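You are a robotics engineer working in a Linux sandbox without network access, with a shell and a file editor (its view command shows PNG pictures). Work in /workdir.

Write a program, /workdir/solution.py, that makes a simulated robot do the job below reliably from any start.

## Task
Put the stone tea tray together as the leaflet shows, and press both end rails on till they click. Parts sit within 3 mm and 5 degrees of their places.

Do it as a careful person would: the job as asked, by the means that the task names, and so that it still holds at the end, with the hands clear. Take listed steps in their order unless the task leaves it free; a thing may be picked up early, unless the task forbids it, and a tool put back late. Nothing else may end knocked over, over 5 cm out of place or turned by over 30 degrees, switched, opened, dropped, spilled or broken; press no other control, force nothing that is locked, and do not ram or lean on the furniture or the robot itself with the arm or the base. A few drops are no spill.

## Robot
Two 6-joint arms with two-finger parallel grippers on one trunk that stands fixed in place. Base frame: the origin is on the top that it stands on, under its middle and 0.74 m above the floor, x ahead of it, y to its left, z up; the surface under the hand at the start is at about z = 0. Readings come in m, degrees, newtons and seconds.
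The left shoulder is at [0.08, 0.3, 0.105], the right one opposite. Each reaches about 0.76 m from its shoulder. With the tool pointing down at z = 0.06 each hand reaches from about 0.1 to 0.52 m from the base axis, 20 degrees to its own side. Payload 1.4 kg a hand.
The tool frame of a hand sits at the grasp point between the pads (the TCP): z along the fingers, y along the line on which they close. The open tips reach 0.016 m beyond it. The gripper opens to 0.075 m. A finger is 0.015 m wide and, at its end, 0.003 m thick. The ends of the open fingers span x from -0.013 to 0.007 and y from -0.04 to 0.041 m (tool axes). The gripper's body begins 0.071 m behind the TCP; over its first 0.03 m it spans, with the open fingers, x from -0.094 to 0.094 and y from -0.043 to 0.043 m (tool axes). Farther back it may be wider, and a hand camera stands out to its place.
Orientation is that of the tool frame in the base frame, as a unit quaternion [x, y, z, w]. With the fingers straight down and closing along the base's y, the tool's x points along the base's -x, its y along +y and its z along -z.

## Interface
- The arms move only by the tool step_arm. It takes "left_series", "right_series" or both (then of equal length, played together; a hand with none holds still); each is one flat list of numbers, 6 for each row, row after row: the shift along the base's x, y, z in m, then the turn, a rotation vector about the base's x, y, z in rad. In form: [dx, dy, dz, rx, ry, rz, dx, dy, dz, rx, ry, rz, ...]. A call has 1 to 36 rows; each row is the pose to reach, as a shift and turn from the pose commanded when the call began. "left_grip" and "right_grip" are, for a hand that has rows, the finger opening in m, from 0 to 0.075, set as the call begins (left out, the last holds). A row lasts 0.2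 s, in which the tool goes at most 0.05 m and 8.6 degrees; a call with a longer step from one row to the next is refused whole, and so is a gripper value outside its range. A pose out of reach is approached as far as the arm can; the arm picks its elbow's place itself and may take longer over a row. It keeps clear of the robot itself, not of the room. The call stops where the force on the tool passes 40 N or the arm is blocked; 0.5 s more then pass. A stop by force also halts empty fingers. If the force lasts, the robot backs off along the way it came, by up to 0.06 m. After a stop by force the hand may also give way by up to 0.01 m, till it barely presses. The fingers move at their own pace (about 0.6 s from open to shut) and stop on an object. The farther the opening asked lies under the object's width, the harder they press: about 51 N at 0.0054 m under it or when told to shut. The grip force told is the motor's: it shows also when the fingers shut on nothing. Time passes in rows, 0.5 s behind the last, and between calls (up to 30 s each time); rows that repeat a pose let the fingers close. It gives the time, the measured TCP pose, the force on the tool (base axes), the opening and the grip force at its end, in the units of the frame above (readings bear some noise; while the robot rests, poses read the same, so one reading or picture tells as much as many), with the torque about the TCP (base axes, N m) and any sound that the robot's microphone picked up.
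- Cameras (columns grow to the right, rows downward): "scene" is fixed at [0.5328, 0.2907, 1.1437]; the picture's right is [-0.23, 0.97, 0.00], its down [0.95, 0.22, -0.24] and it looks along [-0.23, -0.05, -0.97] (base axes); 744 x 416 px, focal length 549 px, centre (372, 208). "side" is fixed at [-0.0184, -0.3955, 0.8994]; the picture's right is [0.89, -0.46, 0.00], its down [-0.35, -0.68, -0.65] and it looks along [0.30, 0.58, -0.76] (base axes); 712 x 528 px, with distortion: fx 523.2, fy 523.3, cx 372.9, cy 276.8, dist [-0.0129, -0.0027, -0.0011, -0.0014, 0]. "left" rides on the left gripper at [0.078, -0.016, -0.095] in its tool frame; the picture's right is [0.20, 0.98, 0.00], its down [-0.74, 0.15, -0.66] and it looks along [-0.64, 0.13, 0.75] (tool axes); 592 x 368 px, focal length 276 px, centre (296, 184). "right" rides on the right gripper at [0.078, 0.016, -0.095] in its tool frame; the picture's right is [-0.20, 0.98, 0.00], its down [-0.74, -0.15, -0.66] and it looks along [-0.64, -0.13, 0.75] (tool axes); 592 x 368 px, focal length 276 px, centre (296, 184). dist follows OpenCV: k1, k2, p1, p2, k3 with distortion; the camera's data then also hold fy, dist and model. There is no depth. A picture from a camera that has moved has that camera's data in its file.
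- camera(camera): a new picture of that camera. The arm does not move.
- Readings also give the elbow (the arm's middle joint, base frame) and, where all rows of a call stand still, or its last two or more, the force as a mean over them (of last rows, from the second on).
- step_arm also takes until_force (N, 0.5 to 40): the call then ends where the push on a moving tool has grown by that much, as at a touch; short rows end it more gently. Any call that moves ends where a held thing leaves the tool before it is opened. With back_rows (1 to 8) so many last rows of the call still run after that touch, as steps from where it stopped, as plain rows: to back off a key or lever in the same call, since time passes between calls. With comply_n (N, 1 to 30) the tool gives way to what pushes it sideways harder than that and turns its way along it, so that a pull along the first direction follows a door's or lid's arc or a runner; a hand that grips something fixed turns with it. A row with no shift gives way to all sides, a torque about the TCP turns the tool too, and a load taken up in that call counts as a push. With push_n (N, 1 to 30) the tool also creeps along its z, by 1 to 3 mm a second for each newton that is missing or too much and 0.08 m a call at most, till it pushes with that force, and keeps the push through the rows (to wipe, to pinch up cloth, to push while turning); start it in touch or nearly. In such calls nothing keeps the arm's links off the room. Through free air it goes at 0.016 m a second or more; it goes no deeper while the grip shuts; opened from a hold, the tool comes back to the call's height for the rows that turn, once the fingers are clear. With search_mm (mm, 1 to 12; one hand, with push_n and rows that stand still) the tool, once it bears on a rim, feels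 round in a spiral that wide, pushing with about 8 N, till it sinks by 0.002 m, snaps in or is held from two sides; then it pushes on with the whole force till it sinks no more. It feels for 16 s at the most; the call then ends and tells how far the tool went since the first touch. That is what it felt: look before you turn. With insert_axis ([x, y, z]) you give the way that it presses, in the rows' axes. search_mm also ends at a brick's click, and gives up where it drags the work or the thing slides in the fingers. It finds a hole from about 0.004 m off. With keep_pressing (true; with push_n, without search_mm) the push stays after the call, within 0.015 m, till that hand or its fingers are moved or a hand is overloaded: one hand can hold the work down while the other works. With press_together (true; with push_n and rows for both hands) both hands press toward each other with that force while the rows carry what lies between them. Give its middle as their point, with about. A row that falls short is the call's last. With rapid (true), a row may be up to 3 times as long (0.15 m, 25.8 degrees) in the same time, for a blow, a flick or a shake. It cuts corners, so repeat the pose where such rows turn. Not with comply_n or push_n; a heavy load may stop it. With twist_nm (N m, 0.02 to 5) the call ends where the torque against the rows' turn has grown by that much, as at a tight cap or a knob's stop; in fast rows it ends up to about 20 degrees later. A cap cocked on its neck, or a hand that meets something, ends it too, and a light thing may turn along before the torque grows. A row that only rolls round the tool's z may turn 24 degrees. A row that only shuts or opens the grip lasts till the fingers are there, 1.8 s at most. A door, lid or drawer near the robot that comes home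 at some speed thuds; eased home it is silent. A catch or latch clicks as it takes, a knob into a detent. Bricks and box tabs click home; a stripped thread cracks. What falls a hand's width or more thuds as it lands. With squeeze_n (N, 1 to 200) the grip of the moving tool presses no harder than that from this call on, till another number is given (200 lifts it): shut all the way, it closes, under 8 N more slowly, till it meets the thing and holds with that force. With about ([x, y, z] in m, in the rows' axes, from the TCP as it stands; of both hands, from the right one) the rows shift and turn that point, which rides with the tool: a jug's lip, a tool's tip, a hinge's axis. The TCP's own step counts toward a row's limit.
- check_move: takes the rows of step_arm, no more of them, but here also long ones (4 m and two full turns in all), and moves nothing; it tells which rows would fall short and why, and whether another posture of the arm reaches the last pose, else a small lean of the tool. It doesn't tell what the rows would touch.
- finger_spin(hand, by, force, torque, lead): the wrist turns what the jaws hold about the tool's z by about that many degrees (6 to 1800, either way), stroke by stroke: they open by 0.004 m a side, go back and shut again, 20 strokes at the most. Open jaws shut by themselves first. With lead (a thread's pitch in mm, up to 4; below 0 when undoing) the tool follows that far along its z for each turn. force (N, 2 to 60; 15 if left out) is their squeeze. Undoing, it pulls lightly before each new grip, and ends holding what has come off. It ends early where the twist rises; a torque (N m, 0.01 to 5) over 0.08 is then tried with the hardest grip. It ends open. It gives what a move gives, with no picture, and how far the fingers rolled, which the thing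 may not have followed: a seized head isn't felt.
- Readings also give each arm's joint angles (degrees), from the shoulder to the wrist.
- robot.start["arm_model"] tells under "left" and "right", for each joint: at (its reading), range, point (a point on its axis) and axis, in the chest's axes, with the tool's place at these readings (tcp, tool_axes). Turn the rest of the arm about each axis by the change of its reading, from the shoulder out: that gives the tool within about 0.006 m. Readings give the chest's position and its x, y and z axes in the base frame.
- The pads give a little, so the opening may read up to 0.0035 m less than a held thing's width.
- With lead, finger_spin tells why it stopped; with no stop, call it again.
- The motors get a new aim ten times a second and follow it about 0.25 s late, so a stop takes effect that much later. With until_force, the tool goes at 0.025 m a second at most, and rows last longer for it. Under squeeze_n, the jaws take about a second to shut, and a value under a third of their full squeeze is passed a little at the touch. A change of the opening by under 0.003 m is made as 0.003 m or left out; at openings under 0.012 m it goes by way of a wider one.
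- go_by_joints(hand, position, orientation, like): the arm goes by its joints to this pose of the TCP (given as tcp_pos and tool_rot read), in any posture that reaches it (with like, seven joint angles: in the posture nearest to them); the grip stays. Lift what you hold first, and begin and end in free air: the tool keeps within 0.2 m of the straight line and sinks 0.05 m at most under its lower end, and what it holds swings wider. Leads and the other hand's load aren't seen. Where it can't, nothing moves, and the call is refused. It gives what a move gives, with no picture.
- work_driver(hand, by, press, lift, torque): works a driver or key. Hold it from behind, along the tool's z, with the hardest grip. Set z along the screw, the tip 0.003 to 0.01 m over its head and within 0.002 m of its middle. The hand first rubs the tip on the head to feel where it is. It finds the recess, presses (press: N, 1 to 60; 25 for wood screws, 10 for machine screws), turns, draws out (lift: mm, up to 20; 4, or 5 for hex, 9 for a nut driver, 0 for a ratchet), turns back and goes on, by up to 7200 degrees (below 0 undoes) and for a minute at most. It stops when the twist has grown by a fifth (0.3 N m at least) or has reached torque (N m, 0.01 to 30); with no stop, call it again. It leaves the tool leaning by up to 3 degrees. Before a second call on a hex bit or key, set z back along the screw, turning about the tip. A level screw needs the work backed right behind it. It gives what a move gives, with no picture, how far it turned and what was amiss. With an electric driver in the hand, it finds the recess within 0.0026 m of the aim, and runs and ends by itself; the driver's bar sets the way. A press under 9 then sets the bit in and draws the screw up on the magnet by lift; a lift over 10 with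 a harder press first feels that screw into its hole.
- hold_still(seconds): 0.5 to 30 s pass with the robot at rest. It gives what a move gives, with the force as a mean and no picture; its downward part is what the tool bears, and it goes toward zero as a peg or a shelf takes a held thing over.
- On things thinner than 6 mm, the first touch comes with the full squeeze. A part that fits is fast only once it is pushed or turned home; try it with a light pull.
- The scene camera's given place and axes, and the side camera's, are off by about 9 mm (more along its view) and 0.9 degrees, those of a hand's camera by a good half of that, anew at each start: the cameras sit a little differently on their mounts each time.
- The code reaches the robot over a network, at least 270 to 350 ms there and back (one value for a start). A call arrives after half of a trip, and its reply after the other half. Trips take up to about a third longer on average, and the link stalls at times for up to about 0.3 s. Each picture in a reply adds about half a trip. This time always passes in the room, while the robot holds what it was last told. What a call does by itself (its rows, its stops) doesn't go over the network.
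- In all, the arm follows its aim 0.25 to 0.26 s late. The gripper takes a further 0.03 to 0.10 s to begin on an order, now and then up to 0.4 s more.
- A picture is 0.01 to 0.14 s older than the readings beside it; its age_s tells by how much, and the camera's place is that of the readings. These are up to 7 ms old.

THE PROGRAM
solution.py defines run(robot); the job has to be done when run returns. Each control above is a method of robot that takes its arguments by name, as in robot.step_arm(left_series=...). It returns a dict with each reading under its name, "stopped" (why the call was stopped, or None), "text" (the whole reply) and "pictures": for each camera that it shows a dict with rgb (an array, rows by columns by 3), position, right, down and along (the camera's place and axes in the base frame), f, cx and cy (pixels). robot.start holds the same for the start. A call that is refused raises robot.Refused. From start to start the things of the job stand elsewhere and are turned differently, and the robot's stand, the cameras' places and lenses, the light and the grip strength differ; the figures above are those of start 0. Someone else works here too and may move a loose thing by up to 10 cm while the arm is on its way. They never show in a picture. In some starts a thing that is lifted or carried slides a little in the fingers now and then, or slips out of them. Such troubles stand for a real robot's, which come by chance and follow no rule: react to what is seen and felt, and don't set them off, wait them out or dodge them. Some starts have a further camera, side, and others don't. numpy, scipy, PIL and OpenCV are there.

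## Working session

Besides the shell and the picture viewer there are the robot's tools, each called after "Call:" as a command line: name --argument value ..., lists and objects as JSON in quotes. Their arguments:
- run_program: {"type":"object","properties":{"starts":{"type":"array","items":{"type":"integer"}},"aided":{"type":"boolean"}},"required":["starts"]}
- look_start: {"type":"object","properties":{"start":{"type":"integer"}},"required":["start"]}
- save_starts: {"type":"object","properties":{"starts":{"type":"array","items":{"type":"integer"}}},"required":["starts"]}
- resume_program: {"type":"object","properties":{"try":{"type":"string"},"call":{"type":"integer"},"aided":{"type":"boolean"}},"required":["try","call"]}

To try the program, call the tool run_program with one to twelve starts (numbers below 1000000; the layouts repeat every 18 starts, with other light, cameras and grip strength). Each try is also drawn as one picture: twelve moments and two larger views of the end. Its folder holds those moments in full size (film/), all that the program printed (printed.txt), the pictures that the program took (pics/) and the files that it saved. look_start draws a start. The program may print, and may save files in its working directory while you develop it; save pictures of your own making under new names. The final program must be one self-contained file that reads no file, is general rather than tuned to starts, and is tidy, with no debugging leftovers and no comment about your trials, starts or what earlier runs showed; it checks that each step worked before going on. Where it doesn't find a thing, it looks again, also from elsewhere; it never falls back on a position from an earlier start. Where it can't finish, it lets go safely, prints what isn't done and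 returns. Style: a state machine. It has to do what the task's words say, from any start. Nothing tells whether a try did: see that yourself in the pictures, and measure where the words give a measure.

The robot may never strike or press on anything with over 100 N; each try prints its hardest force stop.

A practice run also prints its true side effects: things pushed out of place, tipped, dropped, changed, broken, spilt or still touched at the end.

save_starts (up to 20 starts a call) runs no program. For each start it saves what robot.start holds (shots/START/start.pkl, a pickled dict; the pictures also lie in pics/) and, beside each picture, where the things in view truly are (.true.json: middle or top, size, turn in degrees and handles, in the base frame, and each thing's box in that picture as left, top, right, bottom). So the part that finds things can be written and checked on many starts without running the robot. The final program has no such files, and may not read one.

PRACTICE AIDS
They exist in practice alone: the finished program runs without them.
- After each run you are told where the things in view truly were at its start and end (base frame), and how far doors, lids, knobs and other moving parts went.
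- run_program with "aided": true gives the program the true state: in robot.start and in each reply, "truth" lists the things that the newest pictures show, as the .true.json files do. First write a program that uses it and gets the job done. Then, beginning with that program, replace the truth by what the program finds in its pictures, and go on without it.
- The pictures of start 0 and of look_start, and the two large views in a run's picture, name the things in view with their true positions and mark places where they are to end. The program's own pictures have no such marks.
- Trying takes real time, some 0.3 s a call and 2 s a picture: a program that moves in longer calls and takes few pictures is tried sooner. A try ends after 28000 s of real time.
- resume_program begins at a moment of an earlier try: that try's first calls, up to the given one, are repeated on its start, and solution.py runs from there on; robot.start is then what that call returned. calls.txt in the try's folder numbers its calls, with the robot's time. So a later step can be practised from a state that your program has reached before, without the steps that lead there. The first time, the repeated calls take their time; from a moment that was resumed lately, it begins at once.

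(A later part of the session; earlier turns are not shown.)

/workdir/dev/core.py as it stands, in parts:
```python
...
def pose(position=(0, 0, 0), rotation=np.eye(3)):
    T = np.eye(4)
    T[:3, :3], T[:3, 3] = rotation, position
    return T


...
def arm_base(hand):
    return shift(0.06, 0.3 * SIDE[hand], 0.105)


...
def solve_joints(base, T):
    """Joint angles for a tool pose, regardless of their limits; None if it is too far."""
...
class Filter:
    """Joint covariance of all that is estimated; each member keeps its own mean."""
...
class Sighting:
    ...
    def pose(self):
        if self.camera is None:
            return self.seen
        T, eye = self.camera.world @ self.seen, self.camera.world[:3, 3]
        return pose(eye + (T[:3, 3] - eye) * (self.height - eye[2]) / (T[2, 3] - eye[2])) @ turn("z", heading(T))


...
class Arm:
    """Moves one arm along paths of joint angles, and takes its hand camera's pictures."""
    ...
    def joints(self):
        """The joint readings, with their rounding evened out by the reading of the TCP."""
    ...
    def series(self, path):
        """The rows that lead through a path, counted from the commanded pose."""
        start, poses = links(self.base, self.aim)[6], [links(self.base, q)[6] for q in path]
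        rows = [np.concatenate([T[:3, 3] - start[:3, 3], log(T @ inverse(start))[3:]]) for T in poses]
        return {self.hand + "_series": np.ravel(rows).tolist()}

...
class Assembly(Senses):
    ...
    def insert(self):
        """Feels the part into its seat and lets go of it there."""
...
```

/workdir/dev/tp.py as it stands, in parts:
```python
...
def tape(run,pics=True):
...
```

```bash
cd /workdir && cat dev/dbg.py dev/build.sh /tmp/stop.py /tmp/ed.py dev/show dev/sb; ls; ls dev; ls runs 2>/dev/null | tail -3
```

```text
# ======== development logging
import pickle, time, os, traceback
np.set_printoptions(precision=2, suppress=True, linewidth=220)
class Tape:
    def __init__(s, robot, save=True):
        s.r, s.start, s.Refused, s.n, s.t, s.truth = robot, robot.start, robot.Refused, 0, 0, None
        s.f = open('tape.pkl', 'wb') if save else None; s.put(robot.start); s.out = open('log.txt', 'w') if save else sys.stdout
    def put(s, o):
        if s.f:
            o = dict(o)
            if 'pictures' in o: o['pictures'] = {c: dict(p, rgb=cv2.imencode('.png', p['rgb'])[1]) for c, p in o['pictures'].items()}
            pickle.dump(o, s.f); s.f.flush()
    def say(s, *a): s.out.write('%d %.0f ' % (s.n, s.t) + ' '.join(str(x) for x in a) + '\n'); s.out.flush()
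    def __getattr__(s, name):
        def call(**k):
            try: o = getattr(s.r, name)(**k)
            except s.Refused as e:
                s.put({'refused': str(e), 'call': (name, k)}); s.say('REFUSED', name, str(e)[:300]); raise
            s.n += 1; s.t = o.get('time', s.t); s.put(dict(o, call=(name, k))); s.truth = o.get('truth') or s.truth
            odd = [l for l in o['text'].split('\n') if l and not any(l.startswith(p) for p in ('time', 'left_', 'right_', 'chest', 'left joints', 'right joints', 'truth'))]
            if name not in ("camera", "check_move") and (odd or o['stopped']): s.say('   !', name, o['stopped'], ' | '.join(odd)[:400])
            return o
        return call
import sys
U6 = np.array([1e3] * 3 + [1 / DEG] * 3)
def true_pose(t):
    return shift(t['centre'][0], t['centre'][1], t['foot_top_z'][1]) @ turn('z', t['yaw'] + (90 if t['name'] in ('notched bearer', 'end rail') else 0))
class Logged(Assembly):
    STOP = None
    def vs_truth(s, frame, kind):
        ts = [t for t in s.robot.truth or [] if t['name'].split()[-1] == kind.name.split()[-1] and 'leaf' not in t['name'] and kind.name[:4] in t['name']]
        c = [true_pose(t) @ shift(z=-kind.shape.high[2]) for t in ts]
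        if not c: return ''
        T = min(c, key=lambda T: np.linalg.norm(T[:3, 3] - frame.world[:3, 3])); e = log(inverse(frame.world) @ T @ (turn('z', 180) if T[:3, 0] @ frame.world[:3, 0] < 0 else np.eye(4)))
        t = min(ts, key=lambda t: np.linalg.norm(t['centre'] - frame.world[:3, 3]))
        return 'true-est %s' % (e * U6)[[0, 1, 2, 5]].round(1) + (' TILT %d' % t['tilt'] if t['tilt'] else '')
    def measure(s, view, frame, shape, doubts, *a, **k):
        before = inverse(view.camera.world) @ frame.world; global LAST; LAST = []
        m = super().measure(view, frame, shape, doubts, *a, **k); kind = TRAY if frame is s.tray else s.kind
        d = log(inverse(before) @ inverse(view.camera.world) @ frame.world) * U6
        s.robot.say('   ', kind.name, 'OK' if m else 'FAIL', ' '.join('q%.2f/%s/%d' % (r.quality, '-' if r.ends is None else '%.1f' % r.ends, r.count) if r else 'none' for _, r in LAST), d.round(1), s.vs_truth(frame, kind))
        s.shown(view, LAST); return m
    def shown(s, view, ms): pass
    def survey(s):
        try: super().survey()
        finally: s.robot.say('   survey', 'leaflet' if s.leaflet else 'NO LEAFLET', *['%s(%d,%d,%d|%d)' % (t.kind.name[:4], *(t.pose[:2, 3] * 1e3), heading(t.pose), t.score * 100) for t in s.loose])
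    def make_plan(s, *a):
        super().make_plan(*a); p = s.plan
        s.robot.say('   plan', s.todo[0].kind.name, p.arm.hand, 'cost %.1f' % p.cost, 'relay' * s.relayed, 'lean %.0f' % (np.arccos(min(1, -p.hold[2, 2])) / DEG), 'off %.0f' % abs(p.hold[0, 3] * 1e3), 'roll %.0f' % (np.linalg.norm(log(inverse(p.hold) @ p.pick)[3:]) / DEG), 'at', (s.part.world[:2, 3] * 1e3).round())
    def retry(s, state, reason):
        s.robot.say('SETBACK', reason); return super().retry(state, reason)
    def feel_in(s, a, b):
        r = super().feel_in(a, b); s.robot.say('      stroke', b.goal, 'h %.1f' % (Assembly.height_left(s) * 1e3), '' if r else 'STUCK'); return r
    def height_left(s):
        h = super().height_left(); a = s.plan.arm; s.robot.say('   height %.1f' % (h * 1e3), 'force', a.reply[a.hand + '_force']); return h
def _state(name):
    def f(s):
        s.robot.say(name.upper())
        if s.STOP and s.STOP(s, name): return None
        return getattr(Assembly, name)(s)
    f.__name__ = name; return f
for _n in 'take_stock calibrate choose approach grasp put_down set_aside align insert press inspect take_again recover finish give_up search fetch review'.split():
    if hasattr(Assembly, _n): setattr(Logged, _n, _state(_n))
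LAST = []
_run = Matcher.run
def _logged_run(m): r = _run(m); LAST.append((m, r)); return r
Matcher.run = _logged_run
_glide = Arm.glide
def _logged_glide(a, goal, *x, **k):
    q0, T = a.tool.q, a.tool.at(goal); T0 = a.tool.world
    try: _glide(a, goal, *x, **k)
    finally: a.robot.say('      glide', ((T[:3, 3] - T0[:3, 3]) * 1e3).round(1), 'miss', ((a.tool.world[:3, 3] - T[:3, 3]) * 1e3).round(1), 'dq', (goal - q0).round(1), 'err', a.tool.q - goal)
Arm.glide = _logged_glide
def run(robot):
    tape = Tape(robot)
    try: Logged(tape).run()
    except Exception: tape.say(traceback.format_exc()); raise
#!/bin/bash
cd /workdir; cat src/[a-z]_*.py > dev/core.py
if [ "$1" = final ]; then cp dev/core.py solution.py; elif [ -n "$1" ]; then cat dev/core.py "$@" > solution.py; fi
Logged.STOP = staticmethod(lambda s, name: s.setbacks > 6)
def sub(f,a,b,c=1):
    s=open('/workdir/src/'+f).read(); assert a in s,(f,a); open('/workdir/src/'+f,'w').write(s.replace(a,b,c))
def between(f,a,b,new):
    s=open('/workdir/src/'+f).read(); i=s.index(a); j=s.index(b,i) if b else len(s); open('/workdir/src/'+f,'w').write(s[:i]+new+s[j:])
#!/bin/bash
awk -v a=$2 -v b=$3 '$1>=a && $1<=b' /workdir/runs/$1/log.txt | cut -c1-${4:-200}
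#!/bin/bash
# sb RUN [lines before] : context of setbacks
grep -B${2:-6} -E "SETBACK|Traceback" /workdir/runs/$1/log.txt | cut -c1-${3:-165}
dev
pics
runs
shots
solution.py
src
start0
viz
an1.py
build.sh
cal14.py
core.py
dbg.py
fit1.py
fit2.py
fit3.py
fit4.py
fit5.py
geo1.py
getx.py
held.py
ins.py
kin_check.py
leaf.py
masks.py
mont.py
rect.py
replay.py
sb
show
t1.py
t2.py
t3.py
t4.py
t5.py
t6.py
t7.py
tp.py
tri.py
truth.py
vis0.py
x1.py
x2.py
xcal.py
xlib.py
zoom.py
020_start6
020_start7
020_start8
```

```bash
cd /workdir && cat dev/replay.py dev/tp.py dev/t6.py dev/truth.py; nproc; free -g
```

```text
"""replay.py RUN [first last]: replays a tape through the present code; draws the matches of calls first..last"""
import sys,os; sys.path.insert(0,'/workdir/dev')
src=open(f'/workdir/runs/{sys.argv[1]}/solution.py').read() if __name__=='__main__' and not os.environ.get('NEW') else open('/workdir/dev/core.py').read()+open('/workdir/dev/dbg.py').read()
exec(compile(src,'core','exec'))
from mont import mont
def tape(run):
    f=open(f'/workdir/runs/{run}/tape.pkl','rb')
    while True:
        try: o=pickle.load(f)
        except EOFError: return
        for p in o.get('pictures',{}).values(): p['rgb']=cv2.imdecode(p['rgb'],1)
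        yield o
class End(Exception): pass
class Player:
    class Refused(Exception): pass
    def __init__(s,run,last): s.g=tape(run); s.start=next(s.g); s.n=0; s.last=last
    def __getattr__(s,name):
        def call(**k):
            o=next(s.g,None); s.n+=1
            if o is None or s.n>s.last: raise End()
            if o['call'][0]!=name or o['call'][1].get('camera')!=k.get('camera'): print('DIVERGED',s.n,name,o['call'][0]); raise End()
            if 'refused' in o: raise s.Refused(o['refused'])
            return o
        return call
def draw(view,ms,scale=1,gamma=.65):
    im=(255*(view.image[...,::-1].clip(0,255)/255.)**gamma).astype('u1'); im[view.hidden>0,0]=110
    im=cv2.resize(im,None,fx=scale,fy=scale,interpolation=cv2.INTER_CUBIC)
    for m in ms:
        if not hasattr(m,'detail'): continue
        ch,px,n,found,miss,ag,J=m.detail
        for p,a in zip(px+n*(found-miss)[:,None],ag): cv2.circle(im,tuple(((p+.5)*scale-.5).round().astype(int).tolist()),1,(0,255,0) if a>.3 else (0,0,255),-1)
    return im
def replay(run,first=0,last=10**6,quiet=False,want=None):
    shots={}
    class Shown(Logged):
        def shown(s,view,ms):
            if s.robot.n>=first and (want is None or s.robot.n in want): shots.setdefault(s.robot.n,[view,[]])[1].append(max(ms,key=lambda e:merit(e[1]))[0])
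    t=Tape(Player(run,last),False); say=t.say; t.say=lambda *a: (t.n>=first and not quiet) and say(*a); A=Shown(t)
    try: A.run()
    except End: pass
    return A,shots
if __name__=='__main__':
    want=[int(x) for x in sys.argv[2].split(',')] if ',' in sys.argv[2] else None
    a,b=(min(want),max(want)) if want else map(int,sys.argv[2:4])
    A,shots=replay(sys.argv[1],a,b,bool(want),want); ims=[]
    for n,(v,ms) in list(shots.items())[:9]:
        im=draw(v,ms,1 if len(shots)>2 else 1.5); cv2.putText(im,str(n),(3,14),0,.5,(0,255,255),1); ims.append(im)
    if ims: mont(ims,'/workdir/viz/a.png',3 if len(ims)>4 else 2)
import pickle,cv2
def tape(run,pics=True):
    f=open(f'/workdir/runs/{run}/tape.pkl','rb')
    while True:
        try: o=pickle.load(f)
        except EOFError: return
        for p in o.get('pictures',{}).values():
            if pics: p['rgb']=cv2.imdecode(p['rgb'],1)
        yield o
from t1 import *
from truth import things
from t7 import tpose,KN,R
KINDS=(TRAY,PAN,BEARER,PALE_SLAT,DARK_SLAT,RAIL,BLOCK)
def setup(s):
    r=R(); r.start=d=pickle.load(open(f'shots/{s}/start.pkl','rb')); r.camera=lambda camera:d
    return Senses(r)
def show(o,S,cue=None):
    im=np.ascontiguousarray((255*(o.low.image[...,::-1].clip(0,255)/255)**.7).astype('u1'))
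    if cue: im=cv2.cvtColor((np.nan_to_num(o.cues[cue],nan=-.05)*500+60).clip(0,255).astype('u1'),cv2.COLOR_GRAY2BGR)
    def px(P): return np.ascontiguousarray(((P[:,:2]-PLATE_ORIGIN)/PLATE_STEP)[:,::-1].round().astype(np.int32))
    for s in S:
        if s.kind is LEAFLET: cv2.polylines(im,[px(apply(s.pose,[(0,-.21,0),(0,.21,0)]))],False,(0,255,0),1); continue
        l,h=s.kind.shape.low-.004,s.kind.shape.high+.004; P=px(apply(s.pose,[(l[0],l[1],0),(h[0],l[1],0),(h[0],h[1],0),(l[0],h[1],0)]))
        cv2.polylines(im,[P],True,[(255,255,0),(255,0,255),(0,0,255),(0,255,0),(255,0,0),(0,255,255),(255,255,255)][KINDS.index(s.kind)],1)
    return np.ascontiguousarray(im[20:300,70:730][::-1,::-1])
import core
class O2(Overview):
    def __init__(s,*a,**k): super().__init__(*a,**k); core.LASTO=s
core.Overview=O2
if __name__=='__main__':
  ims=[]; cue=os.environ.get('CUE') if (os:=__import__('os')) else None
  for s in map(int,sys.argv[1:]):
    A=setup(s); t0=time.time()
    try: A.survey()
    except Setback as e: print(s,e); continue
    t0=time.time()-t0; tr=[(KN[t['name']],tpose(t)) for t in things(s) if t['name'] in KN]; txt=''
    tt=[p for k,p in tr if k is TRAY][0]; off=A.tray.world[:2,3]-tt[:2,3]
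    for k in KINDS[1:]:
        txt+=' '+k.name[:4]+':'
        for x in A.loose:
            if x.kind is k:
                e=min([np.linalg.norm(x.pose[:2,3]-off-p[:2,3]) for u,p in tr if u is k]+[1])
                txt+=' %d'%(x.score*100)+('!%d'%(e*1e3) if e>.018 else '')
    print(s,'%.0fs'%t0,'L' if A.leaflet else 'NOLEAF',txt); im=show(core.LASTO,A.loose+[A.leaflet]*bool(A.leaflet),cue); cv2.putText(im,str(s),(3,14),0,.5,(0,255,255),1); ims.append(im)
  mont(ims[:15],'viz/a.png',2 if len(ims)<9 else 3)
import json,glob,numpy as np
def things(s):
    out=[]
    for f in sorted(glob.glob(f'/workdir/shots/{s}/pics/*.true.json')):
        for t in json.load(open(f))['things']:
            if not any(t['name']==u['name'] and np.allclose(t['centre'],u['centre'],atol=2e-3) for u in out): out.append(t)
    return out
2
               total        used        free      shared  buff/cache   available
Mem:               3           0           3           0           0           3
Swap:              0           0           0
```

```bash
cd /workdir && dev/show 020_start0 80 100 230; echo; dev/sb 020_start4 8 200 | tail -60
```

```text
80 210       glide [  0.4   1.  -17.4] miss [-0.6 -0.1  3. ] dq [ 0.3  2.3  1.6 -2.7 -0.   0.2] err [ 0.04 -0.62 -0.02  0.32 -0.06 -0.12]
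80 210    height -1.0 force [-0.9, -0.2, 1.2]
83 215       glide [-0. -0. 30.] miss [-1.2 -0.3  0.6] dq [ 0.  -1.6 -5.2  6.8  0.  -0. ] err [-0.08 -0.55  0.38 -0.12  0.03  0.01]
83 215 INSPECT
85 218     stone tray OK q0.93/0.9/251 [ 0.4 -0.3 -0.1 -0.   0.   0.1] true-est [ 0.1 -4.9  1.2 -0.3]
85 218     bearer OK q0.84/0.9/216 [-0.5  0.2 -0.5  0.1 -0.1 -0.1] true-est [ 4.8  0.2  1.8 -0.2]
85 218 CHOOSE
85 218    plan bearer left cost 0.7  lean 0 off 38 roll 0 at [396. 660.]
85 218 APPROACH
87 224     bearer OK q0.89/0.9/240 q0.89/0.9/240 [-5.  -2.  -0.1 -0.1 -0.  -0.6] true-est [-5.8 -1.3  1.3  0.6]
89 227     bearer OK q0.91/0.8/98 [ 0.6 -0.6 -0.4  0.   0.   0.1] true-est [-6.4 -0.8  1.3  0.5]
90 230       glide [ -9.9 -12.6  -5. ] miss [ 9.7 12.1 -1.8] dq [-0.2  0.6  0.4  3.4  0.2  0.1] err [ 0.18  0.18 -0.24 -3.6  -0.09 -0.13]
91 230     bearer OK q0.91/0.8/98 [ 0.2 -2.1  0.8 -0.2  0.2  0.2] true-est [-5.7  0.7  1.3  0.4]
92 233       glide [ -9.8 -10.2   2.6] miss [ 8.5  9.  -6.6] dq [-0.   0.2 -0.7  3.9  0.1  0.2] err [-0.04  0.28  0.82 -3.56  0.11  0.05]
93 233     bearer OK q0.91/0.8/99 [ 0.1  0.5 -0.3  0.1 -0.1  0. ] true-est [-6.2  0.5  1.3  0.4]
94 236       glide [-8.6 -9.5  6.3] miss [15.  15.7  3.2] dq [-0.  -0.4 -0.5  3.6 -0.1 -0. ] err [ 0.05  0.18 -1.49 -4.2  -0.09  0.02]
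95 236     bearer OK q0.93/0.8/96 [ 0.5  0.2 -0.5  0.1 -0.1  0. ] true-est [-6.   0.5  1.3  0.4]
95 236 SETBACK the hand stays 22 mm from its place at the bearer
95 236 RECOVER
97 242       glide [-0. -0. 30.] miss [-1.  -0.7 -5.9] dq [ -0.1 -11.1  14.3  -9.2   0.4   0.1] err [-0.1   0.31  0.71 -0.32  0.16 -0.06]
97 242 TAKE_STOCK
100 251     stone tray OK q0.86/0.9/354 [-0.2  0.2  0.2  0.1 -0.   0. ] true-est [-0.6 -3.6  1.1 -0.4]
100 251    survey leaflet pale(438,-254,16|118) pale(307,-69,1|118) pale(335,-181,0|117) pale(339,45,174|117) bear(403,661,174|116) pale(364,-12,177|114) dark(246,-103,0|95) dark(338,-145,2|92) end (153,383,84|62) end (139,88,104|
100 251 CHOOSE
100 251    plan bearer left cost 1.4  lean 8 off 40 roll 0 at [403. 661.]
100 251 APPROACH

159 374       glide [ -1.4   2.1 -32.6] miss [-0.2 -1.1  4.2] dq [ 0.6  2.8  5.2 -8.6 -0.1 -0.4] err [-0.07 -0.51 -0.53  1.22  0.07 -0.03]
159 374    height 1.2 force [0.1, -1.5, 2.9]
162 379       glide [-0. -0. 30.] miss [0.2 1.  0.6] dq [-0.1 -2.6 -4.8  7.4 -0.   0.1] err [-0.01  0.01 -0.25  0.06  0.01  0.02]
162 379 CHOOSE
162 379    plan pale slat left cost 0.5  lean 0 off 0 roll 0 at [ 140. -102.]
162 379 APPROACH
167 405     pale slat OK q0.88/1.0/105 [ 0.6 -0.8  1.  -0.1 -0.2 -0.1] true-est [ 2.1  5.1 -0.2  0.1]
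169 410     pale slat FAIL q0.08/-/49 q0.10/-/51 [-0.  0. -0. -0.  0.  0.] true-est [ 35.2 -71.7  -0.2   0.1]
169 410 SETBACK the pale slat is not under the hand
--
552 1186       glide [-0.  0. 30.] miss [ 0.1 -0.4  0.1] dq [ 0.  -1.  -5.8  6.8 -0.  -0. ] err [-0.06 -0.12  0.07 -0.16 -0.   -0.05]
552 1186 INSPECT
554 1189     stone tray OK q0.96/0.9/80 [ 0.3 -1.2 -0.1 -0.1 -0.   0.1] true-est [-3.4 -1.4  1.   0.2]
554 1189     end rail OK q0.91/0.9/92 [ 0.1  0.3 -0.2 -0.2 -0.   0. ] true-est [ 1.1 -3.5  0.6  0.2]
554 1189 PRESS
556 1199    ! step_arm None heard: snap
558 1203       glide [-0.  0. 30.] miss [-1.1  0.8 -0.9] dq [ 0.  -0.6 -6.1  6.7 -0.  -0. ] err [-0.03 -0.22  0.49 -0.19  0.01 -0.06]
558 1203 CHOOSE
1024 1203 SETBACK neither hand can bring the end rail to the tray
1024 1203 RECOVER
1024 1203 TAKE_STOCK
1027 1359     stone tray OK q0.90/0.9/298 [-0.2  0.4  0.4  0.  -0.  -0. ] true-est [-3.1 -1.8  1.   0.3]
1027 1359    survey leaflet end (141,124,81|87) rail(217,187,93|113) rail(210,-57,90|110)
1027 1359 CHOOSE
1276 1359 SETBACK neither hand can bring the end rail to the tray
1276 1359 RECOVER
1276 1359 TAKE_STOCK
1277 1359     stone tray OK q0.91/0.9/298 [ 0.  -0.   0.2  0.  -0.   0. ] true-est [-3.  -1.8  1.   0.3]
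1277 1359    survey leaflet end (140,121,81|89) rail(210,-57,89|111) rail(217,187,92|111)
1277 1359 CHOOSE
1527 1359 SETBACK neither hand can bring the end rail to the tray
1527 1359 RECOVER
1527 1359 TAKE_STOCK
1530 1537     stone tray OK q0.91/0.9/298 [ 0.  -0.   0.1  0.  -0.   0. ] true-est [-2.9 -1.9  1.   0.3]
1530 1537    survey leaflet end (140,122,81|84) rail(216,189,92|112) rail(210,-55,89|112)
1530 1537 CHOOSE
1819 1537 SETBACK neither hand can bring the end rail to the tray
1819 1537 RECOVER
1819 1537 TAKE_STOCK
1822 1641     stone tray OK q0.91/0.9/298 [ 0.  -0.   0.1  0.  -0.   0. ] true-est [-2.9 -1.9  1.   0.3]
1822 1641    survey leaflet end (140,122,81|87) rail(217,184,92|112) rail(210,-58,89|110)
1822 1641 CHOOSE
2061 1641 SETBACK neither hand can bring the end rail to the tray
2061 1641 RECOVER
2061 1641 TAKE_STOCK
2062 1641     stone tray OK q0.91/0.9/298 [ 0.  -0.   0.1  0.  -0.   0. ] true-est [-2.9 -1.9  1.   0.3]
2062 1641    survey leaflet end (140,121,81|87) rail(217,189,92|112) rail(210,-56,89|111)
2062 1641 CHOOSE
2310 1641 SETBACK neither hand can bring the end rail to the tray
2310 1641 RECOVER
2310 1641 TAKE_STOCK
2311 1641     stone tray OK q0.91/0.9/298 [ 0.  -0.   0.1  0.  -0.   0. ] true-est [-2.8 -2.   1.   0.3]
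2311 1641    survey leaflet end (141,121,81|89) rail(217,189,92|112) rail(210,-60,89|110)
2311 1641 CHOOSE
2568 1641 SETBACK neither hand can bring the end rail to the tray
```

```bash
cd /workdir && cat > /tmp/q.py <<'E'
import sys; sys.path.insert(0,'/workdir/dev')
from tp import tape
from core import *
np.set_printoptions(precision=2,suppress=True,linewidth=200)
run,a,b=sys.argv[1],int(sys.argv[2]),int(sys.argv[3]); hand=sys.argv[4]
for n,o in enumerate(tape(run,False)):
    if n>b: break
    if n>=a and o['call'][0]!='camera':
        k=o['call'][1]; s=np.reshape(k.get(hand+'_series',[0]*6),(-1,6))
        print(n,o['call'][0],len(s),(s[-1]*[1e3,1e3,1e3,57.3,57.3,57.3]),o.get(hand+'_tcp_pos'),o.get(hand+'_joint angles'),o.get(hand+'_force'),o.get(hand+'_ft_torque'),o.get('stopped'))
        if len(sys.argv)>5: print(o['text'])
E
python3 /tmp/q.py 020_start0 84 104 left; ls runs/020_start0; sed -n 86,97p runs/020_start0/calls.txt | cut -c1-400
```

```text
84 step_arm 10 [-41.68  -3.21  46.35   0.01   0.63   0.07] [0.2859, 0.3045, 0.1273] [-0.7, -2.4, 0.0, 106.1, 74.3, 91.6, 3.8] [-0.6, 0.0, -0.3] [0.0, 0.02, 0.01] None
86 step_arm 22 [ 31.21 369.21 -28.29   1.04 -12.25 -10.49] [0.3158, 0.6733, 0.0953] [-54.7, 39.3, 0.0, 57.5, 74.5, 79.5, -59.6] [0.1, -1.0, -0.8] [0.02, 0.03, 0.0] None
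88 step_arm 11 [ 48.66  -1.47 -46.71   2.17  14.01   0.04] [0.3769, 0.684, 0.0562] [-45.8, 60.8, 0.0, 28.6, 83.8, 91.9, -52.1] [-0.4, -0.8, -0.1] [0.06, -0.08, -0.01] None
90 step_arm 8 [ 0.68 -0.68 -0.7  -0.09  0.05 -0.02] [0.3767, 0.6836, 0.0493] [-45.8, 61.5, 0.0, 28.8, 83.7, 92.0, -52.1] [-3.2, -3.0, -2.1] [0.12, -0.11, 0.0] None
92 step_arm 8 [-0.28  1.94  0.87  0.2  -0.18  0.21] [0.3751, 0.6819, 0.045] [-45.7, 62.0, 0.0, 28.9, 83.9, 92.2, -51.9] [1.1, 0.8, -0.2] [0.1, -0.07, 0.0] None
94 step_arm 7 [-0.01 -0.86 -0.15 -0.1   0.08 -0.01] [0.3817, 0.6883, 0.0551] [-45.8, 61.8, 0.0, 26.9, 83.3, 92.0, -51.9] [1.2, 0.1, -0.5] [0.1, -0.13, 0.0] None
96 step_arm 3 [15.29 15.84  4.09  3.86 -3.89  0.03] [0.3825, 0.6882, 0.0532] [-45.7, 61.6, 0.0, 27.7, 82.7, 91.9, -51.9] [1.0, 0.7, -0.4] [-0.01, -0.02, 0.01] None
97 step_arm 14 [ 0.97 -0.52 28.91  4.55 -4.   -0.17] [0.382, 0.6869, 0.0781] [-45.5, 50.8, 0.0, 42.7, 73.1, 92.5, -51.9] [2.8, 2.0, 0.5] [-0.01, 0.01, 0.0] None
98 step_arm 36 [-624.31 -136.79  108.43    4.64  -19.85  143.42] [-0.2386, 0.5494, 0.195] [-140.1, 24.9, 0.0, 57.0, 82.1, 89.9, 0.1] [2.0, -1.7, -1.6] [-0.01, 0.01, 0.01] None
99 step_arm 3 [ 3.13 -0.66  1.99  0.    0.   -0.22] [-0.2384, 0.5502, 0.1951] [-140.0, 24.9, 0.0, 57.0, 82.1, 90.0, 0.2] [0.2, 1.2, 0.1] [0.0, 0.01, 0.01] None
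101 step_arm 35 [ 562.47  123.89  -96.46   -0.96    4.34 -145.66] [0.3223, 0.673, 0.0953] [-54.1, 40.3, 0.0, 55.8, 75.0, 79.2, -59.0] [1.3, 1.9, -0.1] [-0.04, 0.0, 0.04] None
103 step_arm 10 [ 39.44  -1.28 -46.61   1.32   6.17  -0.01] [0.3633, 0.6725, 0.0537] [-48.2, 50.0, 0.0, 48.6, 73.9, 85.4, -54.1] [-1.9, -0.6, -0.6] [-0.01, 0.0, -0.02] None
calls.txt
film
film.png
log.txt
pics
printed.txt
solution.py
tape.pkl
86 223.8 s step_arm
87 224.1 s camera
88 227.4 s step_arm
89 227.7 s camera
90 230.3 s step_arm
91 230.7 s camera
92 233.3 s step_arm
93 233.7 s camera
94 236.2 s step_arm
95 236.5 s camera
96 238.1 s step_arm
97 241.8 s step_arm
```

```bash
cd /workdir && cat > /tmp/q2.py <<'E'
import sys,glob,os; sys.path.insert(0,'/workdir/dev')
from tp import tape
import numpy as np, pickle
np.set_printoptions(precision=1,suppress=True,linewidth=200)
Q=[]
for f in sorted(glob.glob('runs/*/tape.pkl')):
    run=f.split('/')[1]
    try:
        for n,o in enumerate(tape(run,False)):
            if n==0 and run=='020_start0': print({k:[j['range'] for j in v['joints']] if 'joints' in v else v for k,v in o['arm_model'].items() if k in('left','right')})
            if n and o['call'][0]=='step_arm' and 'refused' not in o:
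                for h,s in (('left',1),('right',-1)):
                    if h+'_series' in o['call'][1]:
                        r=o[h+'_joint angles']; Q.append((run,n,h,-s*r[0],r[1],r[3],r[4],s*(r[5]-90),s*r[6]))
    except Exception as e: print(run,e)
pickle.dump(Q,open('/tmp/Q.pkl','wb'))
A=np.array([q[3:] for q in Q]); print(len(A))
for i in np.argsort(-A[:,3])[:40]: print(Q[i][:3],A[i])
E
python3 /tmp/q2.py; grep -h "glide" runs/020_start8/log.txt | awk '{print}' | grep -E "err \[.* -[2-9]\.[0-9]+ +[-0-9.]+ +[-0-9.]+ *\]" | cut -c1-200 | head -20
```

```text
{'left': {'at': [0.41, 25.28, 0.0, 75.9, 79.55, 89.59, 0.54], 'range': [[-148.0, 173.0], [-88.0, 118.0], [0.0, 0.0], [2.0, 175.0], [-88.0, 88.0], [2.0, 178.0], [-118.0, 118.0]], 'point': [[0.06, 0.3, -0.0409], [0.08, 0.2998, 0.0], [0.08, 0.2998, 0.0], [0.1928, 0.299, 0.2387], [0.4447, 0.2972, 0.2501], [0.4833, 0.297, 0.1756], [0.4433, 0.297, 0.1408]], 'axis': [[0.0, 0.0, -1.0], [0.0071, 1.0, 0.0], [0.0, 0.0, 0.0], [0.0071, 1.0, 0.0], [0.0071, 1.0, 0.0], [0.9999, -0.0071, -0.0129], [0.0129, 0.007, 0.9999]], 'slides': [False, False, False, False, False, False, False], 'tcp': [0.3976, 0.296, 0.0104], 'tool_axes': [[-0.9999, -0.0022, 0.0129], [-0.0023, 1.0, -0.007], [-0.0129, -0.007, -0.9999]]}, 'right': {'at': [0.44, 26.22, 0.0, 73.47, 82.05, 89.67, 0.62], 'range': [[-148.0, 173.0], [-88.0, 118.0], [0.0, 0.0], [2.0, 175.0], [-88.0, 88.0], [2.0, 178.0], [-118.0, 118.0]], 'point': [[0.06, -0.3, -0.0409], [0.08, -0.2998, 0.0], [0.08, -0.2998, 0.0], [0.1966, -0.2989, 0.2369], [0.4482, -0.297, 0.2548], [0.4855, -0.2968, 0.1796], [0.4449, -0.2969, 0.1456]], 'axis': [[0.0, 0.0, 1.0], [-0.0076, 1.0, 0.0], [0.0, 0.0, 0.0], [-0.0076, 1.0, 0.0], [-0.0076, 1.0, 0.0], [-0.9995, -0.0076, 0.0302], [-0.0303, 0.0055, -0.9995]],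 'slides': [False, False, False, False, False, False, False], 'tcp': [0.397, -0.296, 0.016], 'tool_axes': [[-0.9995, 0.0031, 0.0303], [0.0033, 1.0, 0.0054], [-0.0303, 0.0055, -0.9995]]}}
5049
('014_start3', 86, 'left') [-0.3 27.7 69.2 87.6 -1.8 -2.7]
('014_start3', 81, 'left') [-0.3 29.8 69.5 87.5 -1.8 -2.7]
('014_start3', 84, 'left') [-0.2 29.8 69.6 87.4 -1.9 -2.7]
('020_start4', 439, 'left') [-21.4  43.2  57.2  85.1   0.   10.3]
('020_start4', 434, 'left') [-21.9  39.3  58.6  85.    0.5  10.9]
('020_start6', 436, 'right') [  6.4  52.9  42.8  84.9  29.2 -91. ]
('013_start11', 215, 'right') [-41.2 -15.8  96.   84.8  -0.1   0.3]
('020_start4', 211, 'left') [ 93.9 -15.8  96.2  84.8   0.1   0.1]
('020_start6', 129, 'left') [ 87.2 -15.9  96.4  84.8   0.1   0.3]
('014_start5', 8, 'left') [-18.8  -1.2  96.5  84.8  -0.1   0. ]
('020_start4', 132, 'left') [ 88.4 -16.   96.6  84.7   0.1  -0.2]
('013_start11', 137, 'right') [51.3 -2.2 96.4 84.7  0.1 -0.1]
('013_start11', 138, 'right') [53.  -1.2 96.3 84.7  0.2  0.1]
('011_start5', 8, 'left') [-19.   -0.9  96.6  84.7  -0.1   0. ]
('013_start11', 264, 'right') [-40.6 -15.7  95.9  84.7  -0.1  -0. ]
('013_start5', 1, 'left') [ 99.6 -15.9  96.2  84.7   0.1   0.2]
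('020_start7', 69, 'left') [ 87.4 -16.   96.4  84.7   0.1  -0.1]
('014_start5', 83, 'left') [107.8 -15.9  96.4  84.7   0.2  -0.1]
('013_start11', 135, 'left') [ 88.8 -15.8  95.8  84.7   0.   -0.1]
('020_start5', 277, 'left') [ 93.8 -15.9  96.4  84.6   0.2   0.2]
('020_start1', 237, 'right') [-55.9 -16.1  96.4  84.6  -0.2  -0. ]
('020_start1', 281, 'right') [-55.8 -16.   96.3  84.6  -0.2  -0.2]
('020_start5', 182, 'right') [55.3 -1.4 96.6 84.6  0.2 -0. ]
('013_start11', 216, 'right') [-99.9 -15.7  95.9  84.6   0.1  -0. ]
('013_start2', 412, 'right') [-139.9  -15.9   96.4   84.6   -0.3   -0.3]
('013_start11', 174, 'right') [-100.1  -15.6   95.9   84.6    0.3    0.3]
('013_start11', 156, 'right') [-68.  -15.5  95.8  84.6  -0.    0.2]
('020_start1', 264, 'left') [ 93.2 -16.2  96.6  84.6   0.1  -0.2]
('013_start5', 2, 'left') [ 99.6 -15.8  96.2  84.6   0.1   0.2]
('014_start5', 1, 'left') [ 99.5 -15.7  96.3  84.6   0.2   0.3]
('013_start11', 297, 'left') [ 99.8 -15.6  96.1  84.6   0.1  -0.1]
('013_start5', 140, 'left') [ 89.3 -15.7  96.3  84.6   0.2   0. ]
('014_start3', 2, 'left') [ 99.6 -16.1  96.8  84.6   0.2   0.2]
('014_start3', 8, 'left') [-19.6  -1.2  96.8  84.6  -0.2  -0.3]
('012_start5', 1, 'left') [ 99.5 -15.7  96.3  84.6   0.2   0.3]
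('012_start5', 2, 'left') [ 99.5 -15.7  96.3  84.6   0.2   0.3]
('018_start12', 9, 'left') [-18.7  -1.9  97.   84.6  -0.2  -0.2]
('014_start5', 2, 'left') [ 99.5 -15.7  96.3  84.6   0.2   0.3]
('014_start3', 1, 'left') [ 99.7 -16.1  96.8  84.6   0.2   0.1]
('018_start12', 8, 'left') [-18.8  -2.   97.   84.6  -0.2  -0.2]
135 306       glide [ 4.8  1.  -2.7] miss [ 24.  -22.2   5.1] dq [ 0.4  4.2 -7.3  4.2  0.2 -0.3] err [ 0.17 -0.07 -1.55 -6.65  0.17 -0.17]
137 310       glide [-24.3  22.3  -5. ] miss [ 22.3 -21.4   2.8] dq [ 0.  -0.   1.7  6.6 -0.2  0. ] err [ 0.03 -0.08 -0.96 -6.68 -0.23 -0.04]
```

```bash
cd /workdir && dev/show 020_start8 125 141 200; python3 /tmp/q.py 020_start8 128 140 right; python3 /tmp/q.py 020_start8 133 133 right 1 | cut -c1-300 | grep -v truth
```

```text
125 281       glide [-1.3 -0.1 -6.3] miss [0.4 0.3 3. ] dq [ 0.1 -0.7  2.5 -2.1 -0.5 -0.3] err [-0.03 -0.19 -0.34  0.31  0.24  0.1 ]
125 281    height -1.0 force [-2.5, 0.8, -0.5]
128 286       glide [-0.  0. 30.] miss [-0.6 -0.1  2.4] dq [ 0.   0.3 -7.4  7.1 -0.  -0. ] err [-0.05 -0.32  0.    0.14  0.02 -0.  ]
128 286 INSPECT
130 289     stone tray OK q0.95/0.9/210 [ 0.4  0.6 -0.1  0.1 -0.   0. ] true-est [ -6.8 -10.1   1.   -0.3]
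130 289     pale slat OK q0.94/1.0/94 [-0.2 -0.6  0.   0.1 -0.   0. ] true-est [ 6.5 10.4  0.1 -0.3]
130 289 CHOOSE
130 289    plan pale slat left cost 0.5  lean 0 off 0 roll 0 at [372. -42.]
130 289 APPROACH
132 297     pale slat OK q0.89/1.0/89 [ 0.4 -1.1  0.  -0.  -0.  -0.5] true-est [11.6 -3.8 -0.   0.3]
134 303     pale slat OK q0.70/0.2/54 q0.80/-/54 [ 9.  -1.8 -0.   0.  -0.   0.3] true-est [ 2.6 -2.  -0.   0.1]
135 306       glide [ 4.8  1.  -2.7] miss [ 24.  -22.2   5.1] dq [ 0.4  4.2 -7.3  4.2  0.2 -0.3] err [ 0.17 -0.07 -1.55 -6.65  0.17 -0.17]
136 306     pale slat OK q0.73/-/41 q0.79/-/40 [-0.4  0.1  0.1  0.   0.  -0.2] true-est [ 2.9 -1.9 -0.   0.3]
137 310       glide [-24.3  22.3  -5. ] miss [ 22.3 -21.4   2.8] dq [ 0.  -0.   1.7  6.6 -0.2  0. ] err [ 0.03 -0.08 -0.96 -6.68 -0.23 -0.04]
138 310     pale slat OK q0.72/0.0/42 q0.77/-/40 [-6.4  0.9 -0.1  0.   0.  -0.1] true-est [ 9.3 -2.9 -0.   0.4]
139 314       glide [-28.7  22.1  -2.9] miss [ 5.2 -3.8 -3.1] dq [-0.5 -3.2  7.2  3.7  0.2  0.4] err [-0.16  0.6  -0.64 -1.16  0.22  0.1 ]
140 314     pale slat OK q0.76/0.6/63 q0.76/0.6/63 [-0.  -0.2 -0.1 -0.   0.  -0. ] true-est [ 9.3 -2.7 -0.   0.4]
140 314 SETBACK the hand stays 7 mm from its place at the pale slat
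140 314 RECOVER
128 step_arm 1 [0. 0. 0. 0. 0. 0.] [-0.2382, -0.5498, 0.1952] [-140.1, 25.1, 0.0, 56.8, 82.3, 90.0, 0.2] [0.6, 0.4, -0.1] [-0.02, -0.02, -0.01] None
129 step_arm 1 [0. 0. 0. 0. 0. 0.] [-0.2381, -0.5499, 0.1952] [-140.1, 25.1, 0.0, 56.8, 82.3, 90.0, 0.2] [1.5, 0.0, -0.7] [0.01, -0.01, 0.0] None
131 step_arm 1 [0. 0. 0. 0. 0. 0.] [-0.2382, -0.5498, 0.1952] [-140.1, 25.1, 0.0, 56.8, 82.3, 90.0, 0.2] [0.5, -0.2, -0.2] [0.01, 0.0, 0.0] None
133 step_arm 1 [0. 0. 0. 0. 0. 0.] [-0.2382, -0.5498, 0.1952] [-140.1, 25.1, 0.0, 56.8, 82.3, 90.0, 0.2] [0.6, -0.4, 0.1] [0.03, 0.02, -0.03] None
135 step_arm 1 [0. 0. 0. 0. 0. 0.] [-0.2382, -0.5498, 0.1952] [-140.1, 25.1, 0.0, 56.8, 82.3, 90.0, 0.2] [-0.1, -0.3, 0.6] [0.01, -0.02, 0.02] None
137 step_arm 1 [0. 0. 0. 0. 0. 0.] [-0.2382, -0.5499, 0.1952] [-140.1, 25.1, 0.0, 56.8, 82.3, 90.0, 0.2] [-0.6, -0.1, 0.1] [0.0, -0.01, 0.0] None
139 step_arm 1 [0. 0. 0. 0. 0. 0.] [-0.2382, -0.5499, 0.1952] [-140.1, 25.1, 0.0, 56.8, 82.3, 90.0, 0.2] [0.8, -0.2, -0.6] [0.05, 0.01, 0.02] None
133 step_arm 1 [0. 0. 0. 0. 0. 0.] [-0.2382, -0.5498, 0.1952] [-140.1, 25.1, 0.0, 56.8, 82.3, 90.0, 0.2] [0.6, -0.4, 0.1] [0.03, 0.02, -0.03] None
time: 302.9
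left_tcp_pos: [0.3818, -0.0586, 0.0485]
left_tool_rot: [-0.041, 0.998, -0.042, 0.011]
left_force: [2.3, -2.6, 0.5]
left_ft_torque: [0.01, 0.04, 0.01]
left_finger_gap: 0.0235
left_gripper_force: 0.1
left_joint angles: [43.4, 57.5, 0.0, 36.7, 81.4, 87.5, 48.1]
left_elbow: [0.2369, 0.133, 0.2469]
right_tcp_pos: [-0.2382, -0.5498, 0.1952]
right_tool_rot: [0.932, 0.337, -0.129, 0.048]
right_force: [0.6, -0.4, 0.1]
right_ft_torque: [0.03, 0.02, -0.03]
right_finger_gap: 0.0751
right_gripper_force: 0.1
right_joint angles: [-140.1, 25.1, 0.0, 56.8, 82.3, 90.0, 0.2]
right_elbow: [-0.0411, -0.3851, 0.3439]
left joints allow a turn about the tool's z of: [20.0, -70.0]
chest position: [-0.0, 0.0001, 0.105]
chest axes: [[1.0, 0.0, 0.0], [0.0, 1.0, 0.0], [0.0, 0.0, 1.0]]
```

```bash
cd /workdir && python3 /tmp/q.py 020_start8 131 142 left; cat > /tmp/q3.py <<'E'
import sys; sys.path.insert(0,'/workdir/dev')
from tp import tape
from core import *
np.set_printoptions(precision=2,suppress=True,linewidth=200)
# integrate the commanded pose from the rows
run,a,b,hand=sys.argv[1],int(sys.argv[2]),int(sys.argv[3]),sys.argv[4]; base=arm_base(hand); T=None
for n,o in enumerate(tape(run,False)):
    if n>b: break
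    if n==0 or 'refused' in o: continue
    name,k=o['call']
    if name=='go_by_joints' and k['hand']==hand: T=pose(k['position'],Rotation.from_quat(k['orientation']).as_matrix())
    if name=='step_arm' and hand+'_series' in k and T is not None:
        S=np.reshape(k[hand+'_series'],(-1,6)); Ts=[pose(T[:3,3]+s[:3],cv2.Rodrigues(s[3:])[0]@T[:3,:3]) for s in S]; T=Ts[-1]
        if n>=a:
            print(n,o[hand+'_joint angles'],[k for k in o if 'reach' in k or 'limit' in k or 'short' in k])
            for t in Ts: print('    ',solve_joints(base,t))
E
python3 /tmp/q3.py 020_start8 133 137 left;  python3 /tmp/q3.py 020_start0 88 92 left
```

```text
131 step_arm 30 [ -50.44 -296.48  -37.58   -7.08   42.37  111.21] [0.3806, -0.0497, 0.0953] [36.7, 38.4, 0.0, 64.9, 71.4, 73.3, 102.3] [0.4, -1.0, 0.3] [0.02, -0.01, -0.02] None
133 step_arm 23 [ -1.64  -5.07 -51.39   8.91 -17.12 -59.05] [0.3818, -0.0586, 0.0485] [43.4, 57.5, 0.0, 36.7, 81.4, 87.5, 48.1] [2.3, -2.6, 0.5] [0.01, 0.04, 0.01] None
135 step_arm 9 [10.51  0.15  0.13  0.09 -0.05  0.44] [0.4123, -0.0784, 0.0529] [42.8, 61.6, 0.0, 27.9, 79.0, 87.9, 47.6] [0.4, -0.5, -0.6] [-0.17, -0.17, 0.02] None
137 step_arm 12 [-0.54  0.02 -0.11 -0.    0.07 -0.21] [0.4101, -0.0776, 0.0506] [42.7, 61.5, 0.0, 28.6, 78.9, 87.5, 47.6] [-3.8, 2.7, -1.7] [-0.21, -0.17, 0.0] None
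139 step_arm 11 [-7.61 -0.63  0.22  0.   -0.02 -0.23] [0.3851, -0.0607, 0.043] [43.4, 58.9, 0.0, 35.2, 81.5, 87.9, 48.1] [0.8, -1.6, -0.6] [-0.07, -0.05, 0.0] None
141 step_arm 1 [ 5.34 -3.84 -2.7  -0.68 -0.98  0.13] [0.3883, -0.0636, 0.0479] [43.3, 58.6, 0.0, 34.6, 81.0, 87.8, 48.1] [-3.4, 0.6, -1.0] [-0.06, -0.02, 0.0] None
142 step_arm 10 [ 2.49 -3.04 35.55 -3.21 -2.92  0.01] [0.3914, -0.0673, 0.0774] [43.3, 55.5, 0.0, 33.8, 81.0, 87.3, 48.1] [1.2, -2.1, -0.9] [-0.03, 0.02, 0.02] None
133 [43.4, 57.5, 0.0, 36.7, 81.4, 87.5, 48.1] []
     [-36.81  38.42  62.38  73.71 -16.92 102.41]
     [-36.71  38.79  57.89  77.84 -16.76 102.32]
     [-37.06  39.42  55.08  79.62 -15.91  99.16]
     [-37.57  40.07  53.63  79.88 -14.84  94.93]
     [-38.09  40.71  52.18  80.14 -13.77  90.7 ]
     [-38.61  41.36  50.72  80.4  -12.7   86.47]
     [-39.13  42.01  49.26  80.66 -11.62  82.22]
     [-39.65  42.66  47.8   80.92 -10.55  77.97]
     [-40.18  43.31  46.34  81.19  -9.47  73.71]
     [-40.7   43.96  44.87  81.45  -8.39  69.45]
     [-41.22  44.61  43.4   81.71  -7.31  65.17]
     [-41.75  45.27  41.93  81.97  -6.23  60.89]
     [-42.27  45.93  40.46  82.24  -5.14  56.6 ]
     [-42.8   46.58  38.98  82.5   -4.06  52.3 ]
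     [-43.33  47.25  37.5   82.77  -2.97  48.  ]
     [-43.41  50.48  37.76  82.3   -2.76  48.06]
     [-43.48  53.71  38.01  81.83  -2.55  48.11]
     [-43.53  55.86  38.18  81.51  -2.41  48.15]
     [-43.56  56.93  38.27  81.36  -2.34  48.17]
     [-43.78  57.53  38.67  81.16  -1.96  48.37]
     [-43.78  57.53  38.67  81.16  -1.96  48.37]
     [-43.67  57.23  38.47  81.26  -2.15  48.27]
     [-43.56  56.93  38.27  81.36  -2.34  48.17]
135 [42.8, 61.6, 0.0, 27.9, 79.0, 87.9, 47.6] []
     [-43.    58.8   34.86  82.48  -2.06  47.83]
     [-42.88  59.64  33.39  83.32  -2.01  47.77]
     [-42.76  60.47  31.93  84.17  -1.97  47.7 ]
     [-42.64  61.3   30.47  85.01  -1.93  47.64]
     [-42.52  62.14  29.    85.86  -1.88  47.58]
     [-42.52  62.14  29.    85.86  -1.88  47.58]
     [-42.52  62.14  29.    85.86  -1.88  47.58]
     [-42.63  61.84  29.2   85.76  -2.07  47.68]
     [-42.74  61.54  29.4   85.66  -2.26  47.78]
137 [42.7, 61.5, 0.0, 28.6, 78.9, 87.5, 47.6] []
     [-42.77  61.46  28.48  79.99  -2.5   47.6 ]
     [-42.77  61.46  28.7   80.82  -2.53  47.6 ]
     [-42.77  61.46  28.91  81.65  -2.56  47.6 ]
     [-42.77  61.46  29.13  82.48  -2.59  47.6 ]
     [-42.77  61.46  29.34  83.31  -2.61  47.6 ]
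     [-42.77  61.46  29.55  84.14  -2.64  47.6 ]
     [-42.77  61.46  29.77  84.97  -2.67  47.6 ]
     [-42.77  61.46  29.98  85.8   -2.7   47.6 ]
     [-42.77  61.46  29.98  85.8   -2.7   47.6 ]
     [-42.77  61.46  29.98  85.8   -2.7   47.6 ]
     [-42.77  61.46  29.78  85.7   -2.51  47.6 ]
     [-42.77  61.46  29.58  85.6   -2.32  47.6 ]
88 [-45.8, 60.8, 0.0, 28.6, 83.8, 91.9, -52.1] []
     [ 54.38  39.9   56.5   74.97 -10.06 -59.33]
     [ 53.14  42.92  52.6   76.71  -8.32 -58.29]
     [ 51.28  47.45  46.75  79.32  -5.71 -56.73]
     [ 49.42  51.98  40.89  81.93  -3.1  -55.17]
     [ 47.56  56.5   35.04  84.54  -0.49 -53.61]
     [ 46.32  59.52  31.14  86.28   1.25 -52.57]
     [ 45.7   61.03  29.19  87.15   2.11 -52.06]
     [ 45.48  61.63  28.79  87.35   2.49 -51.86]
     [ 45.48  61.63  28.79  87.35   2.49 -51.86]
     [ 45.59  61.33  28.99  87.25   2.3  -51.96]
     [ 45.7   61.03  29.19  87.15   2.11 -52.06]
90 [-45.8, 61.5, 0.0, 28.8, 83.7, 92.0, -52.1] []
     [ 45.55  61.38  29.1   84.88   2.34 -51.87]
     [ 45.5   61.52  29.21  85.73   2.38 -51.84]
     [ 45.44  61.66  29.32  86.59   2.43 -51.81]
     [ 45.38  61.8   29.43  87.44   2.47 -51.77]
     [ 45.38  61.8   29.43  87.44   2.47 -51.77]
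     [ 45.38  61.8   29.43  87.44   2.47 -51.77]
     [ 45.49  61.5   29.23  87.34   2.28 -51.87]
     [ 45.6   61.2   29.03  87.24   2.09 -51.97]
92 [-45.7, 62.0, 0.0, 28.9, 83.9, 92.2, -51.9] []
     [ 45.79  62.03  28.2   84.82   2.4  -51.87]
     [ 45.79  62.08  28.03  85.79   2.43 -51.83]
     [ 45.79  62.12  27.86  86.77   2.45 -51.79]
     None
     None
     None
     [ 45.79  61.87  27.89  87.64   2.29 -51.85]
     [ 45.79  61.57  28.09  87.54   2.1  -51.95]
```

```bash
cd /workdir && cat > /tmp/x4.py <<'E'

np.set_printoptions(precision=1,suppress=True,linewidth=200)
def run(robot):
    arm=Arm(robot,Filter(),'left'); arm.aim=np.array([-43.56,56.93,38.27,81.36,-2.34,48.17])
    def to(q,n=6):
        path=np.linspace(arm.aim,q,n+1)[1:]; path=[*path,path[-1],path[-1]]
        c=robot.check_move(**arm.series(path))['text']
        r=robot.step_arm(**arm.series(path)); arm.reply=r; arm.aim=np.array(q,float)
        print(np.array(q),'err',arm.joints()-q,r['left_force'],r['left_ft_torque'],r['stopped'],'|',c.replace('\n',' ')[:200] if 'short' in c or 'reach' in c else '')
    to([-42.7,61.5,29.4,85.7,-2.3,47.8])
    robot.camera(camera='scene'); robot.camera(camera='left')
    r=robot.hold_still(seconds=3); arm.reply=r; print(arm.joints()-arm.aim,r['left_force'],r['left_ft_torque'])
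    for q in ([-42.7,55,29.4,85.7,-2.3,47.8],[-42.7,48,29.4,85.7,-2.3,47.8],[-42.7,48,36,85.7,-2.3,47.8],[-42.7,55,36,85.7,-2.3,47.8],[-42.7,55,32,85.7,-2.3,47.8],[-42.7,58,29.4,85.7,-2.3,47.8],[-42.7,61.5,29.4,85.7,-2.3,47.8],[-42.7,61.5,29.4,80,-2.3,47.8],[-42.7,61.5,29.4,70,-2.3,47.8],[-42.7,61.5,25,70,-2.3,47.8],[-42.7,65,20,70,-2.3,47.8],[-42.7,65,20,80,-2.3,47.8]): to(q)
E
dev/build.sh /tmp/x4.py; ls runs/020_start8/pics | head -3
```

```text
000_left.json
000_left.png
000_right.json
```

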